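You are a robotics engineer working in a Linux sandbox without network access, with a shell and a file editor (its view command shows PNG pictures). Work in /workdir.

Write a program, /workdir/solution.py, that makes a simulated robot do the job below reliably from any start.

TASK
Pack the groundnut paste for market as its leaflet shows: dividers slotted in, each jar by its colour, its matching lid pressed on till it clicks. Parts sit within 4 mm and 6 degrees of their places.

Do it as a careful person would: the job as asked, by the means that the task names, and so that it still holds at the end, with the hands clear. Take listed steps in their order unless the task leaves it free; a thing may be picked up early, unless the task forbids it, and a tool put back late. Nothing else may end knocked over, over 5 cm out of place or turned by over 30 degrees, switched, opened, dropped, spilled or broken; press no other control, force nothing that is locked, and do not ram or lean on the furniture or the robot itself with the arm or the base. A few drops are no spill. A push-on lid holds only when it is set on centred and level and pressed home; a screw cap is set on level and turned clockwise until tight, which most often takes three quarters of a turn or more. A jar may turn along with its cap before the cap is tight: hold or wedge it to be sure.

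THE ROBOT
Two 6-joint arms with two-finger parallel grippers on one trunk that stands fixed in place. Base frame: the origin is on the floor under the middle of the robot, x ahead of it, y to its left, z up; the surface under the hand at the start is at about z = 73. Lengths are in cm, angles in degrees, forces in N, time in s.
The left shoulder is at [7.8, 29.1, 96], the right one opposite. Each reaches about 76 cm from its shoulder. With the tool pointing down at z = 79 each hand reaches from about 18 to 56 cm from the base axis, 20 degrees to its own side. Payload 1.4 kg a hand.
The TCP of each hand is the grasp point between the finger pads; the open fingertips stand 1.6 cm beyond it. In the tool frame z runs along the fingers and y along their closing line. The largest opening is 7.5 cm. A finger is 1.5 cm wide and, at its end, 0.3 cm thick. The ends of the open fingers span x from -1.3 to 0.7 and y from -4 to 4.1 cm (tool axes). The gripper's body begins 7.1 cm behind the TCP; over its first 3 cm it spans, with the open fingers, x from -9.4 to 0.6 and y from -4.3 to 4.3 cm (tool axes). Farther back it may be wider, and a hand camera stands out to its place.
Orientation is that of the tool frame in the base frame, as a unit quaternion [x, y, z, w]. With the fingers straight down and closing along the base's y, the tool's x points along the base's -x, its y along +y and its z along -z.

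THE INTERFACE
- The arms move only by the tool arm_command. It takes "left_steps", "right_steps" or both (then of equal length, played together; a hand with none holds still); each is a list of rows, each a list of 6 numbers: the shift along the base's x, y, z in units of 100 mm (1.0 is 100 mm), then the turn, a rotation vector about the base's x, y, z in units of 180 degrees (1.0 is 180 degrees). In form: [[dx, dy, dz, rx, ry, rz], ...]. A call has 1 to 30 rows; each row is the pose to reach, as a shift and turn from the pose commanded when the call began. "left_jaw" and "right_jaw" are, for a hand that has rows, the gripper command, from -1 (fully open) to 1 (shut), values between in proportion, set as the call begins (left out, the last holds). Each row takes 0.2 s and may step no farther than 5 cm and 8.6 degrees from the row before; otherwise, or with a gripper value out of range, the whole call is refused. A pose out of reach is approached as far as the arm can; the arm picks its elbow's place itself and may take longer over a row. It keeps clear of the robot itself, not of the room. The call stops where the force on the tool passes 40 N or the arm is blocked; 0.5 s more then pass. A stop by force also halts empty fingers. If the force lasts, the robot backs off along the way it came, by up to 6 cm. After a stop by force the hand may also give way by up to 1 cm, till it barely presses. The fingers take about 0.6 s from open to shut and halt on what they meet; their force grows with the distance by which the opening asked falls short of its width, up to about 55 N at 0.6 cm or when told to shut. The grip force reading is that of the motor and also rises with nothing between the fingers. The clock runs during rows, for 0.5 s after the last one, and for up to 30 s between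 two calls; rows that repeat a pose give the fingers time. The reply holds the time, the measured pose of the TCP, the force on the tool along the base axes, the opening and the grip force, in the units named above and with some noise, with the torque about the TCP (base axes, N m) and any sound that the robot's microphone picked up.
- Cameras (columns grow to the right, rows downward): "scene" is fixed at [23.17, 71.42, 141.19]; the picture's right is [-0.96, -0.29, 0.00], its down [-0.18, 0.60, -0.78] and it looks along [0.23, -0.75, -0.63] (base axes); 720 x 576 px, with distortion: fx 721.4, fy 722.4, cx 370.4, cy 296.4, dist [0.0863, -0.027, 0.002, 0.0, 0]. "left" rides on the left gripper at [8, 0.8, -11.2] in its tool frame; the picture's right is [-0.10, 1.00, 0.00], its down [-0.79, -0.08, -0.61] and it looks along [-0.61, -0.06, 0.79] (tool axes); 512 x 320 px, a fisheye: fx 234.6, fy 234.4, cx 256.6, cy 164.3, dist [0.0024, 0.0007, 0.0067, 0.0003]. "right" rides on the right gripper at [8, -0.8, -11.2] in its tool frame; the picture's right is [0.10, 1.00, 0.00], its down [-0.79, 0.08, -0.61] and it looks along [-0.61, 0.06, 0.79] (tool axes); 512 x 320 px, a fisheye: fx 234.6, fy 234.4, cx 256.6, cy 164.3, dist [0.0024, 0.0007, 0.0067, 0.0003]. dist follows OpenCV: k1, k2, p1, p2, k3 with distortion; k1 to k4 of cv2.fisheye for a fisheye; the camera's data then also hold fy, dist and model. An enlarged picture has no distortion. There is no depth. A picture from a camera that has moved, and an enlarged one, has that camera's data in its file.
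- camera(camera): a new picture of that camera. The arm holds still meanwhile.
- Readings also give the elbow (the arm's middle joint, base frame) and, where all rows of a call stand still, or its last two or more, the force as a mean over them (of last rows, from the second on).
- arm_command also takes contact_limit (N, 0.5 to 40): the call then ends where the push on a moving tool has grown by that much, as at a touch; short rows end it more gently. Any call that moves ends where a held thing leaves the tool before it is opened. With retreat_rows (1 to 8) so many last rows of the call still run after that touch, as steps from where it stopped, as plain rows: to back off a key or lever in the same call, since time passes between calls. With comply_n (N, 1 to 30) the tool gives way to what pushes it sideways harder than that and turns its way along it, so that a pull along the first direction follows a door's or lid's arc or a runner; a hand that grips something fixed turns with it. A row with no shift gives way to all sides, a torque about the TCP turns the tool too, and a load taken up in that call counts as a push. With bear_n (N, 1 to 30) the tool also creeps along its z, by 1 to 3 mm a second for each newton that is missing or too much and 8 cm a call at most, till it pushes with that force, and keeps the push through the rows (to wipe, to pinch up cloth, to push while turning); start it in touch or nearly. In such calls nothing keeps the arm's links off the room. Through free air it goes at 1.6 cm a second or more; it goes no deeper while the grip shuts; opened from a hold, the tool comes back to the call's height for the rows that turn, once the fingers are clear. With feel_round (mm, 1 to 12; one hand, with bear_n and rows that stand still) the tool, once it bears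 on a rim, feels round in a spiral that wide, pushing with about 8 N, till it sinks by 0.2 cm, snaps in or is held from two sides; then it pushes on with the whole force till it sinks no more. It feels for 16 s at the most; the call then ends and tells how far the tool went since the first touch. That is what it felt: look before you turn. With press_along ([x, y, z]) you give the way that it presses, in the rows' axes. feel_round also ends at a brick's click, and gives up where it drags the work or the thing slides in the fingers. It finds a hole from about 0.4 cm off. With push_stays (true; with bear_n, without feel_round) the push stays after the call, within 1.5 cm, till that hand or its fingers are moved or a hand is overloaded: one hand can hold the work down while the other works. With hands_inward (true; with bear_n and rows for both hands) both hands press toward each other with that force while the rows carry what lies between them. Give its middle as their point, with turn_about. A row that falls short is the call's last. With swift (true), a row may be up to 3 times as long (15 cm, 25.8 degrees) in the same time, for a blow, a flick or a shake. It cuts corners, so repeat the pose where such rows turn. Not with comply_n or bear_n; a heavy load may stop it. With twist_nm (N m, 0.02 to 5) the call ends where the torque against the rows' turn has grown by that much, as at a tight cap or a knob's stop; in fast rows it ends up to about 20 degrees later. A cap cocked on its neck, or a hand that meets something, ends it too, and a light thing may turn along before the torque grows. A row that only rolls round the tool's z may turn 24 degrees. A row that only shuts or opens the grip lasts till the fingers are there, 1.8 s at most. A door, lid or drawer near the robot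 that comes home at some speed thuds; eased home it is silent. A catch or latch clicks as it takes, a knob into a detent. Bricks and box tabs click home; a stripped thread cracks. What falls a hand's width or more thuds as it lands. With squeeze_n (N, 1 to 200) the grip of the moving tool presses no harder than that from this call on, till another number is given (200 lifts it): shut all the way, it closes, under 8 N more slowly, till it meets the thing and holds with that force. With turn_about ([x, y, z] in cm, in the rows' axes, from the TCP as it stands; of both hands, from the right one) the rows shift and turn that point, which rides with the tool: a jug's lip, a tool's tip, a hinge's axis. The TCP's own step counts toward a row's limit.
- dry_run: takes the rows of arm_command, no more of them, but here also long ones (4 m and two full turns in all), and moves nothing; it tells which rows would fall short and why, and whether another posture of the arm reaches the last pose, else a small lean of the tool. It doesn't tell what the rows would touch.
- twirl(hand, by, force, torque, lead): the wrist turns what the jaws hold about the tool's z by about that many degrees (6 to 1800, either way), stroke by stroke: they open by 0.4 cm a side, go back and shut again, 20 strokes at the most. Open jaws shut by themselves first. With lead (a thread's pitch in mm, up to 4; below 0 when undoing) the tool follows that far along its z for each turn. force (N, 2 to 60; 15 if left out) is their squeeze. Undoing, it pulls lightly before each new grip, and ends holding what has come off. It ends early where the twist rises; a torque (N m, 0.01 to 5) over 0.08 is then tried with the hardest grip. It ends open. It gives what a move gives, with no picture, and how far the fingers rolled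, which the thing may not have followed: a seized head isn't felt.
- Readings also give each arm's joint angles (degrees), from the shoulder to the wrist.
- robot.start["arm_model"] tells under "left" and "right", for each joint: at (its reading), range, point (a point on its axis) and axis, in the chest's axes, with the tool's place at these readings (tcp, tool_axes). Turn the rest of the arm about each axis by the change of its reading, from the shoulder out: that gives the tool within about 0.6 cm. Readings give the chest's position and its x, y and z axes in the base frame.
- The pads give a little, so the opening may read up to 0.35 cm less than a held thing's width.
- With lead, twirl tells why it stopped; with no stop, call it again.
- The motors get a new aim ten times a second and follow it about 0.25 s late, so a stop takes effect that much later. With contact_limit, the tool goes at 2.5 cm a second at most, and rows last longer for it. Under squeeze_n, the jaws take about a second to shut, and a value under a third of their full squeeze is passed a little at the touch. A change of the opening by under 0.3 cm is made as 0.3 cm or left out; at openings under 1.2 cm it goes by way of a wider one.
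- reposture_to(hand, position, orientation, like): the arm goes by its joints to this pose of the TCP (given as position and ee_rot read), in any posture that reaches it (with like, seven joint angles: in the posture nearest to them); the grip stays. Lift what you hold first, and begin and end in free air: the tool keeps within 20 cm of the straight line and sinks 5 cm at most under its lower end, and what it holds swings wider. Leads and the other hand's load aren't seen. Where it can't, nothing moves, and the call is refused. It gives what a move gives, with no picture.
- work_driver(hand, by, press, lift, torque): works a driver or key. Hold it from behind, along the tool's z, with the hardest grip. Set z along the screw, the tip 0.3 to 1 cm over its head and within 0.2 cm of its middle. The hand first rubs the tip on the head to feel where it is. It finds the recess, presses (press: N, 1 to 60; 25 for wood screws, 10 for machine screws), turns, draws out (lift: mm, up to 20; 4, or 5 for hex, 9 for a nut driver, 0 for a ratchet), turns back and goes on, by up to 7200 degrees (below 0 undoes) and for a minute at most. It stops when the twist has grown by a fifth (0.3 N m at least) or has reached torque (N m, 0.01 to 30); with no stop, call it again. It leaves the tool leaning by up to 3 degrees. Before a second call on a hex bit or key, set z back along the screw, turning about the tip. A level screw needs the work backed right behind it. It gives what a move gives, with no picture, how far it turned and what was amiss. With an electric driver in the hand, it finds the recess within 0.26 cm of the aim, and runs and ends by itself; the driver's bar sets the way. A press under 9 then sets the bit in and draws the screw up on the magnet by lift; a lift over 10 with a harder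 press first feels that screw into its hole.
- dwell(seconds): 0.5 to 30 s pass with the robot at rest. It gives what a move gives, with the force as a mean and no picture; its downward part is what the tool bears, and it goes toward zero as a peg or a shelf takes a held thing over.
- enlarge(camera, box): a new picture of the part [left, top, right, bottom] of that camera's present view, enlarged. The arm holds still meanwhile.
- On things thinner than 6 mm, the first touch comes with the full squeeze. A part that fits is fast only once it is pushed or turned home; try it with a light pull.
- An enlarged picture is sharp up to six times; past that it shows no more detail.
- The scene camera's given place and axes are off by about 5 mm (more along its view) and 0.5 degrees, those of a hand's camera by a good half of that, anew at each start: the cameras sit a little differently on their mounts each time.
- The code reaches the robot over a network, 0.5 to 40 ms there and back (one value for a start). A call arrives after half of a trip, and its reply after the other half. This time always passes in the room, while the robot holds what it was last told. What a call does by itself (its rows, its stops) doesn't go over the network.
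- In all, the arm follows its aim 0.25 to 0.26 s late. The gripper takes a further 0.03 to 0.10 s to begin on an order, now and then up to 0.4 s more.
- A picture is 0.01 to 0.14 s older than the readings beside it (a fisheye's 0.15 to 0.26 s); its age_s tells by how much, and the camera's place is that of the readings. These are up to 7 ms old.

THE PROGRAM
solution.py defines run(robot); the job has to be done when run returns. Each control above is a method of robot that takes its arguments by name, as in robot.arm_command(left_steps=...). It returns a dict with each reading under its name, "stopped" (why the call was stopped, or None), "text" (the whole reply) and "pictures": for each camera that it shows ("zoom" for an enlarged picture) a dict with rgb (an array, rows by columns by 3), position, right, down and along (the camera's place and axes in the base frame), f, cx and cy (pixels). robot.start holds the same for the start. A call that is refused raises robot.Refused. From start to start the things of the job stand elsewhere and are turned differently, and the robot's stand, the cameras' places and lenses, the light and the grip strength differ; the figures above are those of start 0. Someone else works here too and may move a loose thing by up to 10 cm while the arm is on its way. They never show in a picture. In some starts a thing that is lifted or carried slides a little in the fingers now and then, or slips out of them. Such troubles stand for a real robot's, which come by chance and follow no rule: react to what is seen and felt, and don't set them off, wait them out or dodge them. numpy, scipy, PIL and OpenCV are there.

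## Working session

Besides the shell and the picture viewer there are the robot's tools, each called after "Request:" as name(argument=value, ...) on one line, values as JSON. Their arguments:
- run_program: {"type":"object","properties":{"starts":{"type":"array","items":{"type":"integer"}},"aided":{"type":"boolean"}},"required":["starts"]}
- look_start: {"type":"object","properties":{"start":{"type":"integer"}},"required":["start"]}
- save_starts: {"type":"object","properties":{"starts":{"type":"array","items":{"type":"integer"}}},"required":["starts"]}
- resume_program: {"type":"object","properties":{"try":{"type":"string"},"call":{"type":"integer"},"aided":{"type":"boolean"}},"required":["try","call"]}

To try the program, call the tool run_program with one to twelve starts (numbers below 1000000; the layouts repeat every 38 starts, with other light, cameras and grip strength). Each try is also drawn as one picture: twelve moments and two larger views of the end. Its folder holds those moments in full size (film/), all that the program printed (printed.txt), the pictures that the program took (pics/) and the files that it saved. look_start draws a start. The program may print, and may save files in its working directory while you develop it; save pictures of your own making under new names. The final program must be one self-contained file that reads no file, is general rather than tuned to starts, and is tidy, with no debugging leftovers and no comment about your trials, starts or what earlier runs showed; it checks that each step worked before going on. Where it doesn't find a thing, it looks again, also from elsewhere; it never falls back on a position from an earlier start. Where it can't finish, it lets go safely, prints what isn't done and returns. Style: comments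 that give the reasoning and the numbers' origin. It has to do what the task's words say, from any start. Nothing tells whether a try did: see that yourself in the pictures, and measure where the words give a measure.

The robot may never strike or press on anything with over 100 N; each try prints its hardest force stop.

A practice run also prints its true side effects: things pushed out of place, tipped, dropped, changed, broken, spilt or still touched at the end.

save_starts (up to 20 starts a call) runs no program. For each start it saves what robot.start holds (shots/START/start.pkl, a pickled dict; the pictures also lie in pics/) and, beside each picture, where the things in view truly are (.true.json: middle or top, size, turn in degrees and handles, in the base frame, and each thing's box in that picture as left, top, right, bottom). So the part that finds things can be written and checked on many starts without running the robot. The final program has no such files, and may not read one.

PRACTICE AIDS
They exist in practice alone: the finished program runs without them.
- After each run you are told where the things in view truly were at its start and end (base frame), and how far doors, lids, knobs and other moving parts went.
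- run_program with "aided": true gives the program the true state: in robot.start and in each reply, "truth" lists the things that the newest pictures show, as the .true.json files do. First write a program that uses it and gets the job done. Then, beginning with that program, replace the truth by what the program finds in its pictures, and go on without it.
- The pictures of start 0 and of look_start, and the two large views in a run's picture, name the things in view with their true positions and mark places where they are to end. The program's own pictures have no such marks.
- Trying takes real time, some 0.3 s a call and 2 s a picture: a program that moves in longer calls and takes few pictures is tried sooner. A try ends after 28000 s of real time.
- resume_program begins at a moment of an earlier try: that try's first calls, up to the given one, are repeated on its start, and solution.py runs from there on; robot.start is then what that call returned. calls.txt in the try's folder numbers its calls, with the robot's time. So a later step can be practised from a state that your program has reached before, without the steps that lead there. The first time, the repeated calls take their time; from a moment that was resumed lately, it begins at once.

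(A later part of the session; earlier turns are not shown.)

```bash
cd /workdir/dev; cat src/80_skills.py
```

```text
# ---------------------------------------------------------------------------
# Taking and setting down
# ---------------------------------------------------------------------------

# Dividers get the full squeeze in any case; 35 N holds a jar and does not dent a lid.
SQUEEZE, FULL_SQUEEZE = 35, 200
TOP = RIM - FLOOR       # the crate's rim over its floor
NOTCH = 1.6             # a short divider whose notch misses the long one's stands this high
NECK = JAR_H - LID_SEAT  # a lid that misses the jar's neck lies this high
# A jar that is let go leaning by so much rocks into place, as it only topples from 42 degrees on.
MOST_LEAN = 26


class Jammed(Trouble):
    """The held thing must not be lifted, as the crate would come along."""


class Awkward(Trouble):
    """The held jar or lid has to be put down and taken anew."""


def holds(arm, kind):
    """Whether the fingers are shut on such a thing; the pads give by up to 0.35 cm."""
    other = {"jar": 2 * NECK_R, "fallen": JAR_H}.get(kind, np.inf)
    return any(abs(arm.opening - width + 0.1) < 0.35 for width in (WIDTH[kind], other))


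def grip(bench, thing, hold):
    """Brings the fingers round a standing thing, looking again at each stage, and shuts them."""
    arm, over, opening = hold.arm, thing.height - TIP[thing.kind], opening_for(thing)

    def look(target, shift):
        if blind(arm, arm.tool, thing.T):
            return None
        view = arm.look()
        # What stands in the crate has been measured from above, which a flat view could only spoil.
        if thing.carrier is bench.crate:
            bench.sight_crate(view, arm)
        else:
            bench.sight([view], target, shift)
        return view

    call_up(bench, arm)
    above = raised(hold.tool(thing.T), over + 4)
    # Where the slab would hide it from the hand, it is measured from before the slab's edge.
    if blind(arm, hold.tool(thing.T), thing.T):
        above = shifted(above, (max(0, SLAB_X + 2 - (above @ arm.mount)[0, 3]), 0, max(0, CRUISE - lowest(arm, above))))
    # It counts as failed until the fingers are shut on the thing, so that a new try takes another hold.
    bench.failures.append(hold.tool(thing.T))
    travel(arm, above, opening=opening)
    view = look(thing.carrier or thing, 1.0)
    # The map is a centimetre or two off, too much to thread the fingers between things.
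    for other in bench.things:
        if view and other is not thing and other.kind in ROUND and not other.carrier and gap(other.T, thing.T)[0] < 14:
            with contextlib.suppress(Lost):
                bench.sight([view], other, 0.8)
    bench.failures.pop()
    hold = best_holds(bench, thing, thing.T, opening, [hold.key]).get(hold.key)
    if not hold:
        raise Trouble(f"the {thing} needs another hold")
    bench.failures.append(hold.tool(thing.T))
    above = raised(hold.tool(thing.T), over + 4)
    shift, angle = gap(arm.aim, above)
    if shift > 3 or angle > 15:
        travel(arm, above)
    arm.ease(raised(hold.tool(thing.T), over + 0.9), pace=0.8, fade=12)
    look(thing, 0.3)
    for _ in range(3):
        arm.ease(hold.tool(thing.T), free=False)
        # The fingers now hide much of it; should it really be gone, they will close on nothing.
        with contextlib.suppress(Lost):
            look(thing, 0.2)
        miss = hold.tool(thing.T)[:3, 3] - arm.tool[:3, 3]
        note("take miss", miss)
        if norm(miss[:2]) < 0.35 and abs(miss[2]) < 0.35:
            break
        arm.unsure += 0.5
        arm.ease(raised(hold.tool(thing.T), 1.2), fade=12)
    else:
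        arm.ease(hold.tool(thing.T), free=False)
    arm.jaws(0, rows=7, squeeze_n=FULL_SQUEEZE if thing.kind in LENGTH else SQUEEZE)
    note("grip", arm.opening)
    if not holds(arm, thing.kind):
        raise Lost(thing, f"the fingers closed to {arm.opening} cm on the {thing}")
    bench.failures.pop()
    # The pads centre the thing between them and set it square to themselves.
    found = inv(arm.tool) @ thing.T
    up, across = unit(found[:3, 2] * [1, 0, 1]), np.array([0.0, 1.0, 0.0])
    square = np.c_[np.cross(across, up), across, up]
    arm.held, arm.hold = thing, hold
    arm.grip = pose(found[:3, 3] * [1, 0, 1], square @ quarter_turns(square.T @ found[:3, :3]))
    thing.carrier, arm.views = None, []
    arm.unsure += 1


def take(bench, thing, hold):
    arm, slotted = hold.arm, thing.carrier is bench.crate and thing.kind not in ROUND
    grip(bench, thing, hold)
    if slotted:
        draw_out(Setting(bench, arm.hold, inv(bench.crate.T) @ raised(upright(thing.T), FLOOR)))
    else:
        arm.ease(raised(arm.tool, 2.2), fade=8)
    bench.sight_held(arm.look(), arm)


def let_go(arm, opening):
    """Opens the fingers and draws them up clear of the thing."""
    thing = arm.held
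    arm.jaws(opening)
    arm.held = None
    arm.ease(raised(arm.tool, thing.height - TIP[thing.kind] + 1.2), pace=0.6, fade=4, free=False)


def tool_for(hold, T):
    """The tool's pose that puts the held thing at T, however it has come to sit in the fingers."""
    held = hold.arm.grip
    turned = T[:3, :3].T @ hold.tool(T)[:3, :3] @ held[:3, :3]
    if hold.kind in ROUND:
        return T @ pose(R=righting(turned[:, 2]) @ turned) @ inv(held)
    return T @ pose(R=quarter_turns(turned)) @ inv(held)


def leaning(T, hold, lean):
    """Where a round thing at T gets to if the hand leans farther by so much; its lowest point stays as high."""
    return pose(T[:3, 3] + JAR_R * sin(abs(lean)) * UP, rotation(lean * toward(hold.heading - 90)) @ T[:3, :3])


def misfit(thing, T):
    """Where the two ends of a thing's foot lie from their places, in the frame of its place T."""
    ends = np.outer([-0.5, 0.5], [LENGTH.get(thing.kind, 0), 0, 0])
    found = apply(inv(T) @ thing.T, ends)
    return found[np.argsort(found[:, 0])] - ends


def set_down(bench, hold, spot):
    """Stands the held thing on the table."""
    arm, thing = hold.arm, hold.arm.held
    travel(arm, tool_for(hold, raised(spot, 2.5)))
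    bench.sight_held(arm.look(), arm)
    arm.ease(tool_for(hold, raised(spot, 1.0)), fade=12)
    # The table's height is known to about 4 mm, and the soft arm only leans on it.
    arm.ease(tool_for(hold, raised(spot, -0.5)), pace=0.15, fade=6, free=False)
    thing.T, thing.seat = upright(arm.tool @ arm.grip), None
    let_go(arm, TAKE[thing.kind])


def put_aside(bench, arm):
    """Stands the held jar or lid on a free spot, as nearly upright as it can, however that has turned in the fingers."""
    thing, needed, takes = arm.held, bearing(-arm.grip[[2, 0], 2]), {}
    for key in all_keys([arm], thing.kind):
        if abs(key[1] - needed) <= MOST_LEAN and key[2] <= arm.hold.along:
            takes[key] = Hold(thing.kind, key, arm.hold.heading, abs(key[1] - needed) / 2)
    _, _, hold, spot = relay(bench, thing, takes)
    if not hold:
        raise Trouble(f"there is no room to put the {thing} down")
    note("ASIDE", round(needed, 1), hold.tilt, spot[:2, 3])
    set_down(bench, hold, leaning(spot, hold, hold.tilt - needed))


def look_from_side(bench, arm):
    """Has the other hand look how a divider that hangs over the crate has turned in the fingers."""
    helper, = (other for other in bench.arms if other is not arm)
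    middle, working, ways = arm.held.T[:3, 3], limbs(arm.side, arm.tool), []
    for spot in itertools.product(range(22, 53, 5), helper.side * np.arange(16, 37, 4), [ALOFT]):
        heading, far = bearing(middle - spot), norm((middle - spot)[:2])
        # At this lean the crate shows under the fingers. Each arm is about 8 cm thick.
        goal = pose(spot, attitude(heading, 22))
        if helper.slack(goal) > 5 and norm(limbs(helper.side, goal)[:, None] - working, axis=-1).min() > 16:
            ways.append((abs(sin(heading - yaw_of(arm.held.T))) - abs(far - 20) / 40, goal))
    if not ways:
        return
    # The two arms' errors differ, so the crate links their pictures.
    in_crate = inv(bench.crate.T) @ arm.tool
    with contextlib.suppress(Trouble):
        travel(helper, max(ways, key=lambda way: way[0])[1], opening=FULL_OPENING)
        view = helper.look(wide=True)
        bench.sight_crate(view, helper, hand_mask(arm.tool, arm.opening))
        tool = bench.crate.T @ in_crate
        fit_grip(arm, [view.carried(tool, hand_mask(tool, arm.opening))], [SNUG, (0.3, 4), (0.8, 10)])
        # That link is good to 3 mm only, and across its line of sight the own camera knows better.
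        fit_grip(arm, arm.views[-1:], [(0.08, 0.4), (0.25, 0.4)])
        arm.views = []
    park(helper)


def level(bench, hold):
    """Turns a divider back in the fingers, by standing it on a wall of the crate with a loosened grip."""
    arm, thing, inward = hold.arm, hold.arm.held, WIDTH["wall"] / 2
    walls = [flat(0, s * (CRATE_Y - inward), RIM) if thing.kind == "long" else flat(s * (CRATE_X - inward), 0, RIM, 90)
             for s in (-1, 1)]
    tool = max((hold.tool(bench.crate.T @ wall) for wall in walls), key=arm.slack)
    touch = TABLE + RIM - lowest(arm, tool)
    travel(arm, raised(tool, touch + 3))
    arm.ease(raised(tool, touch + 1), fade=12)
    # 8 N still hold its weight, but let it turn under a push of 4 N.
    arm.jaws(0, squeeze_n=8)
    arm.bear([(raised(tool, (touch + 1) * max(0, 1 - i / 14)), 4 * min(1, i / 18)) for i in range(26)], np.array(PINCH))
    arm.jaws(0, rows=7, squeeze_n=FULL_SQUEEZE)
    turning = rotvec(righting((arm.tool @ arm.grip)[:3, 2])) @ arm.tool[:3, :3] * [0, 1, 0]
    arm.grip, arm.views = twist(np.r_[turning, 0, 0, 0], np.array(PINCH)) @ arm.grip, []
    arm.ease(raised(tool, 2), fade=4, free=False)
    note("LEVEL", turning, arm.opening)


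class Setting:
    """Steers the held thing to its seat in the crate, or onto the jar under that seat."""

    def __init__(self, bench, hold, seat, jar=None):
        self.bench, self.hold, self.seat, self.jar = bench, hold, seat, jar
        self.arm, self.thing = hold.arm, hold.arm.held
        self.planned = bench.crate.T
        # Whether a divider may have turned in the fingers, which spoils its fit; 0.68 is the usual score.
        self.doubt, self.clearest, self.score = False, 0.68, 0.68

    @property
    def place(self):
        if self.jar:
            return pose(apply(self.jar.T, LID_SEAT * UP), self.bench.crate.T[:3, :3])
        return self.bench.crate.T @ self.seat

    @property
    def misfit(self):
        return misfit(self.thing, self.place)

    @property
    def height(self):
        return self.misfit[:, 2].mean()

    def depths(self):
        """Aims for one try after another; the camera judges least well along its line of sight."""
        ahead = toward(self.hold.heading - yaw_of(self.place))[:2]
        return [depth * ahead for depth in (0, -0.2, 0.2, 0, -0.35, 0.35)]

    def tool(self, height, aside=(0, 0)):
        """At the end of the arm's reach a jar or lid may lean a little, as each degree adds 3 mm."""
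        place = self.place @ pose((*aside, height))
        tools = (tool_for(self.hold, leaning(place, self.hold, lean)) for lean in range(5) if self.thing.kind in ROUND)
        return next((tool for tool in tools if self.arm.slack(tool) > 0), tool_for(self.hold, place))

    def awkward(self, text):
        """The trouble to raise, after which another hold is preferred."""
        self.bench.failures.append(self.hold.tool(self.place))
        return Awkward(f"the {self.thing} {text}")

    def entered(self, mouth):
        """A thing that has tipped over an edge is low too, but not level."""
        return self.height < mouth - 0.5 and abs(self.misfit[:, :2]).max() < 1 and tilt_of(self.thing.T) < 12

    def look(self, pushed=False):
        arm = self.arm
        if pushed:
            self.bench.loosen_crate(0.15, 0.5)
        view = arm.look()
        if not holds(arm, self.thing.kind):
            raise Lost(self.thing)
        self.bench.sight_crate(view, arm)
        shift, angle = gap(self.planned, self.bench.crate.T)
        if not pushed and (shift > 3 or angle > 10):
            raise Trouble(f"the crate has moved by {shift:.0f} cm and {angle:.0f} degrees")
        # In the crate, other edges pass for the held thing's; only a lid stays in plain sight.
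        if pushed and self.thing.kind != "lid":
            arm.views = []
        else:
            self.score = self.bench.sight_held(view, arm)
            self.doubt |= self.thing.kind in LENGTH and self.score < 0.72 * self.clearest
            if self.height < TOP + 1.5:
                self.clearest = max(self.clearest, self.score)
        # From lower down the lid hides the jar's mouth.
        if self.jar and self.height > NECK + 2:
            with contextlib.suppress(Lost):
                self.bench.sight([view], self.jar, 0.08, lean=0, lift=0)
        note("   misfit", self.misfit.ravel(), round(tilt_of(inv(self.place) @ self.thing.T), 1))
        if not pushed and self.thing.kind in LOOSE:
            # The hand's room was planned for the usual 2 degrees.
            if gap(self.tool(0), self.hold.tool(self.place))[1] > 10:
                raise self.awkward("has turned in the fingers")
            if arm.shortfall(self.tool(0)) > 0.4:
                raise self.awkward("does not reach its place")

    def arrive(self, height):
        """The first careful move shows how the arm sags here, so it must end 2 cm clear of everything."""
        for last in (False, False, True):
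            travel(self.arm, self.tool(max(height + 1.5, CRUISE - self.place[2, 3])))
            self.look()
            if last or not self.doubt:
                break
            look_from_side(self.bench, self.arm)
            # The wrist can make up for a few degrees; more would cost reach, and room for the fingers.
            self.doubt, self.clearest = gap(self.tool(0), self.hold.tool(self.place))[1] > 5, 0
            if self.doubt:
                level(self.bench, self.hold)
        self.doubt = False
        self.arm.unsure += 1
        self.lower(height, pace=0.8, fade=14)

    def hover(self, height, aside):
        for _ in range(4):
            if self.doubt:
                self.arrive(height + 1.6)
            self.lower(height, aside, fade=14)
            off = abs(self.misfit[:, :2] - aside).max()
            if not self.doubt and off < 0.3 and abs(self.height - height) < 0.5:
                return
            # Having sunk onto something, the arm sags by more than it shows.
            self.arm.unsure += 2 * (self.height < height - 0.7)
        if off > 0.8 and self.thing.kind in LOOSE:
            raise self.awkward("does not get over its place")

    def lower(self, height, aside=(0, 0), free=True, **options):
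        self.arm.ease(self.tool(height, aside), free=free, **options)
        self.look(pushed=not free)

    def bear(self, steps):
        """Rows through (height, sideways shift, downward force). A full last swing would drag the crate by 2 mm."""
        self.arm.bear([(self.tool(height, aside), force) for height, aside, force in steps], self.arm.grip[:3, 3], fade=6)

    def enter(self, mouth, aside):
        """Comes down on an opening at this height; aiming 1 cm too low makes a push of about 2.5 N."""
        self.hover(mouth + 0.9, aside)
        self.bear([(height, aside, 0) for height in np.r_[np.linspace(mouth + 0.7, mouth - 1, 20), [mouth - 1] * 2]])
        self.look(pushed=True)
        return self.entered(mouth)

    def stir(self, mouth, radius):
        """Feels round for an opening that has been missed."""
        heights = np.linspace(max(self.height, mouth), mouth - 1.2, 8).tolist() + [mouth - 1.2] * 20
        self.bear([(height, radius * sin(180 * i / 27) * toward(40 * i)[:2], 0) for i, height in enumerate(heights)])
        self.look(pushed=True)
        return self.entered(mouth)

    def finish(self):
        """Lets go, and notes how the thing stands; its step ends with a closer check."""
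        thing, crate = self.thing, self.bench.crate
        thing.carrier, thing.seat = crate, self.seat
        let_go(self.arm, LEAVE[thing.kind])
        view = self.arm.look()
        self.bench.sight_crate(view, self.arm)
        if thing.kind in ROUND:
            with contextlib.suppress(Lost):
                self.bench.sight([view], thing, 0.2, lean=0.5)
        else:
            thing.T = crate.T @ self.seat
        note("DONE", thing, misfit(thing, crate.T @ self.seat).ravel(), self.arm.reply["clock"])


def draw_out(setting):
    """Lifts a divider off or out of its slots. A jammed one would lift the crate, so it has to follow freely."""
    arm, first, low = setting.arm, setting.height, setting.arm.tool
    for height in np.arange(first, TOP - 1, 1.2) + 1.2:
        arm.ease(setting.tool(height), pace=0.2, fade=4, free=False)
        # Friction makes a far-stretched arm lag too, so only a picture can tell.
        try:
            setting.look(pushed=True)
            follows = setting.height - first > (arm.tool - low)[2, 3] - 0.7
        except Lost as lost:
            if lost.thing is setting.thing:
                raise
            follows = False
        if not follows:
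            arm.ease(low, pace=0.2, fade=4, free=False)
            raise Jammed(f"the {setting.thing} is jammed")
    arm.ease(setting.tool(TOP + 1.4), pace=0.2, fade=4, free=False)


def push_down(setting, aside):
    """Lowers a divider that has entered its slots, and tells whether it got to the floor.

    It is aimed just 1.7 cm lower at a time, as a hard push on one end would turn it in
    the fingers. Halfway down, a short one's notch has to meet the long one's.
    """
    aim = TOP - 1
    while setting.height > 1:
        before, goal = setting.height, max(setting.height - 1.7, -0.1)
        setting.bear([(height, aside, 0) for height in np.r_[np.linspace(aim, goal, 12), [goal] * 4]])
        setting.look(pushed=True)
        aim = goal
        if setting.height > max(1, before - 0.7):
            at_notch = setting.thing.kind == "short" and abs(setting.height - NOTCH) < 0.5
            if not (at_notch and any(setting.stir(NOTCH, radius) for radius in (0.3, 0.5))):
                return False
    if setting.height > 0.25:
        setting.bear([(-0.1, aside, force) for force in np.interp(range(18), (0, 9, 13, 17), (0, 3, 3, 0.3))])
    return True


def slide_back(setting):
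    """The swings walk the light crate toward the robot and into the rack. A divider that is down serves to undo that."""
    bench, away = setting.bench, (setting.planned - setting.bench.crate.T)[:3, 3] * [1, 1, 0]
    if norm(away) > 0.6 and gap(bench.home, bench.crate.T)[0] > 2.5:
        setting.arm.ease(shifted(setting.arm.aim, away), pace=0.15, fade=10, free=False)
        bench.put_crate(shifted(upright(bench.crate.T), away))
        bench.loosen_crate(0.4, 1.5)
        note("SLID BACK", away)


def slot_in(setting):
    """A divider has 1 mm of play, about as much as the arm's scatter, so it may take some tries.

    Sliding it about on the rim would only drag the light crate along: after a miss it is
    lifted, and aimed a little away from where it landed and from the end that stood higher.
    """
    setting.arrive(TOP + 2.5)
    aside = np.zeros(2)
    for tries in range(1, 21):
        if not setting.enter(TOP, aside):
            ends = setting.misfit
            aside = 0.6 * aside - 0.25 * ends[:, :2].mean(0) + (np.clip(0.25 * (ends[0, 2] - ends[1, 2]), -0.07, 0.07), 0)
        elif push_down(setting, aside):
            slide_back(setting)
            return setting.finish()
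        draw_out(setting)
        # Each miss may turn it by a degree or more, which its own camera hardly shows.
        setting.doubt |= tries % 3 == 2
    raise Trouble(f"the {setting.thing} does not enter its slots")


def stand_in(setting):
    """A jar has 3 mm of play each way in its cell."""
    setting.arrive(7.0)
    if not any(setting.enter(TOP, aside) for aside in setting.depths()):
        raise setting.awkward("does not enter its cell")
    # Where it has got in, it is free to go on straight down.
    aside = np.clip(setting.misfit[0, :2] / 2, -0.15, 0.15)
    for force in (0, 2):
        setting.bear([(height, aside, force) for height in np.r_[np.linspace(setting.height, -0.3, 20), [-0.3] * 2]])
        setting.look(pushed=True)
        if setting.height < 0.35:
            break
    if setting.height > 0.8:
        raise Trouble(f"the {setting.thing} sticks {setting.height:.1f} cm over its place")
    setting.finish()


def centre(setting):
    """Lifts the held jar a little and stands it down again, until it stands in the middle of its cell."""
    aside = np.zeros(2)
    # The jar is down at each look, so if a low camera loses the full crate, the check from above can take over.
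    with contextlib.suppress(Lost):
        setting.look(pushed=True)
        for attempt in range(4):
            if norm(setting.misfit[0, :2]) < 0.15:
                break
            if attempt:
                aside = np.clip(aside - 0.5 * setting.misfit[0, :2], -0.25, 0.25)
            setting.arm.ease(setting.tool(0.9, aside), fade=8, free=False)
            setting.lower(-0.2, aside, fade=12, free=False)
    setting.finish()


def press_home(hold, lid):
    """Presses ever harder until the lid snaps, with shut fingertips on its middle.

    Between the pads it would slide and cock.
    """
    arm, snaps, R = hold.arm, hold.arm.snaps, hold.tool(lid.T)[:3, :3]
    tip = fingertip(R)
    tool = pose(apply(lid.T, LID_H * UP) - R @ tip, R)
    arm.jaws(0, rows=5, squeeze_n=20)
    for force in (20, 27, 33, 39):
        arm.ease(raised(tool, 0.8), fade=12)
        # Each press rises and falls within one call, or it would count as blocked.
        with contextlib.suppress(Stopped):
            arm.bear([(raised(tool, height), 0) for height in (0.5, 0.2, 0)]
                     + [(tool, force * share) for share in np.interp(range(25), (0, 10, 14, 23), (0, 1, 1, 0))], tip, swing=0.6)
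        note("press", force, arm.reply[arm.name + "_wrist_force"], (arm.tool - tool)[:3, 3])
        if arm.snaps > snaps:
            break
    arm.ease(raised(tool, 3), fade=4, free=False)
    arm.jaws(FULL_OPENING)


def cap(setting):
    """Sets the lid on and presses it home; from then on jar and lid are one thing."""
    bench, arm, jar, lid, snaps = setting.bench, setting.arm, setting.jar, setting.thing, setting.arm.snaps
    try:
        # Feeling round on the rim would tip the lid in the fingers, so each miss is followed by a new try from above.
        for aside in setting.depths():
            setting.arrive(NECK + 3.0)
            # One that has tipped fits poorly wherever it is sought, and would fall between the jars.
            if (setting.enter(NECK, aside) and setting.score > 0.4) or arm.snaps > snaps:
                break
            arm.ease(setting.tool(NECK + 1.5), fade=4, free=False)
        else:
            raise setting.awkward("does not go on its jar")
        lid.carrier = bench.crate
        let_go(arm, LEAVE["lid"])
        if arm.snaps == snaps:
            view = arm.look()
            bench.sight_crate(view, arm)
            bench.sight([view], lid, 0.2, lean=1.5)
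            note("lid", misfit(lid, setting.place)[0], tilt_of(lid.T))
            # A lid that is on the neck lies about 2 mm over its seat; one on the rim would be flipped off by the press.
            if misfit(lid, setting.place)[0, 2] > NECK - 0.25:
                raise Lost(lid, f"the {lid} lies askew on its jar")
            press_home(setting.hold, lid)
    finally:
        if arm.snaps > snaps:
            capped = Thing("capped", jar.T, jar.colour, bench.crate)
            capped.seat = jar.seat
            bench.things = [thing for thing in bench.things if thing not in (jar, lid)] + [capped]
    if arm.snaps == snaps:
        raise Lost(lid, f"the {lid} does not snap")
    bench.loosen_crate(0.3, 1.0)
    bench.sight_crate(arm.look(), arm)
    note("DONE", lid, arm.reply["clock"])
```

```bash
cd /workdir/dev; python3 fin.py; md5sum /workdir/solution.py; grep -n -E "open\(|pickle|imwrite|import " /workdir/solution.py; head -60 /workdir/solution.py
```

```text
unused in edges {'eye'}
2836 lines; long: []
7325e5b9136d2d699856fba464e0ad50  /workdir/solution.py
23:import contextlib
24:import copy
25:import functools
26:import itertools
28:import cv2
29:import numpy as np
30:from scipy.optimize import linear_sum_assignment
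31:from scipy.spatial import ConvexHull
32:from scipy.spatial.transform import Rotation
"""Pack a market crate of groundnut paste as its leaflet shows.

The order is the leaflet's: the long divider, the two short ones, the red jars
along the red wall, the yellow jars along the yellow wall, the red lids, the
yellow lids.

The slots leave 1 mm of play, while the hands truly lie up to 1 cm and 6 degrees
from their readings. So the program works by sight, fitting models of the things
to the pictures of the hands' own cameras:

1. The crate is seen from several sides, which tells each arm's errors; views from
   higher up then give a map of the rest.
2. What stands too far is brought near: the crate and the rack are slid by less
   than the 5 cm that the task allows, and jars and lids are drawn or carried in.
3. Each part is taken and set down by eye, with the part and its place in one
   picture. Each lid is then pressed with the fingertips until it is heard to snap.
4. Each step ends with a check from above, and what sits off its place is set right.
   A crate that has crept too far during the work is pushed back.

A thing that is not where it was is sought again, and a dropped jar is stood up.
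Lengths are in cm and angles in degrees.
"""
import contextlib
import copy
import functools
import itertools

import cv2
import numpy as np
from scipy.optimize import linear_sum_assignment
from scipy.spatial import ConvexHull
from scipy.spatial.transform import Rotation


# ---------------------------------------------------------------------------
# Rigid poses, as 4 x 4 matrices
# ---------------------------------------------------------------------------

UP = np.array([0.0, 0.0, 1.0])
inv, norm = np.linalg.inv, np.linalg.norm


def sin(angle):
    return np.sin(np.radians(angle))


def cos(angle):
    return np.cos(np.radians(angle))


def wrap(angle):
    return (angle + 180.0) % 360.0 - 180.0


def bearing(v):
    return np.degrees(np.arctan2(v[1], v[0]))


def toward(angle):
    return np.array([cos(angle), sin(angle), 0.0])
```

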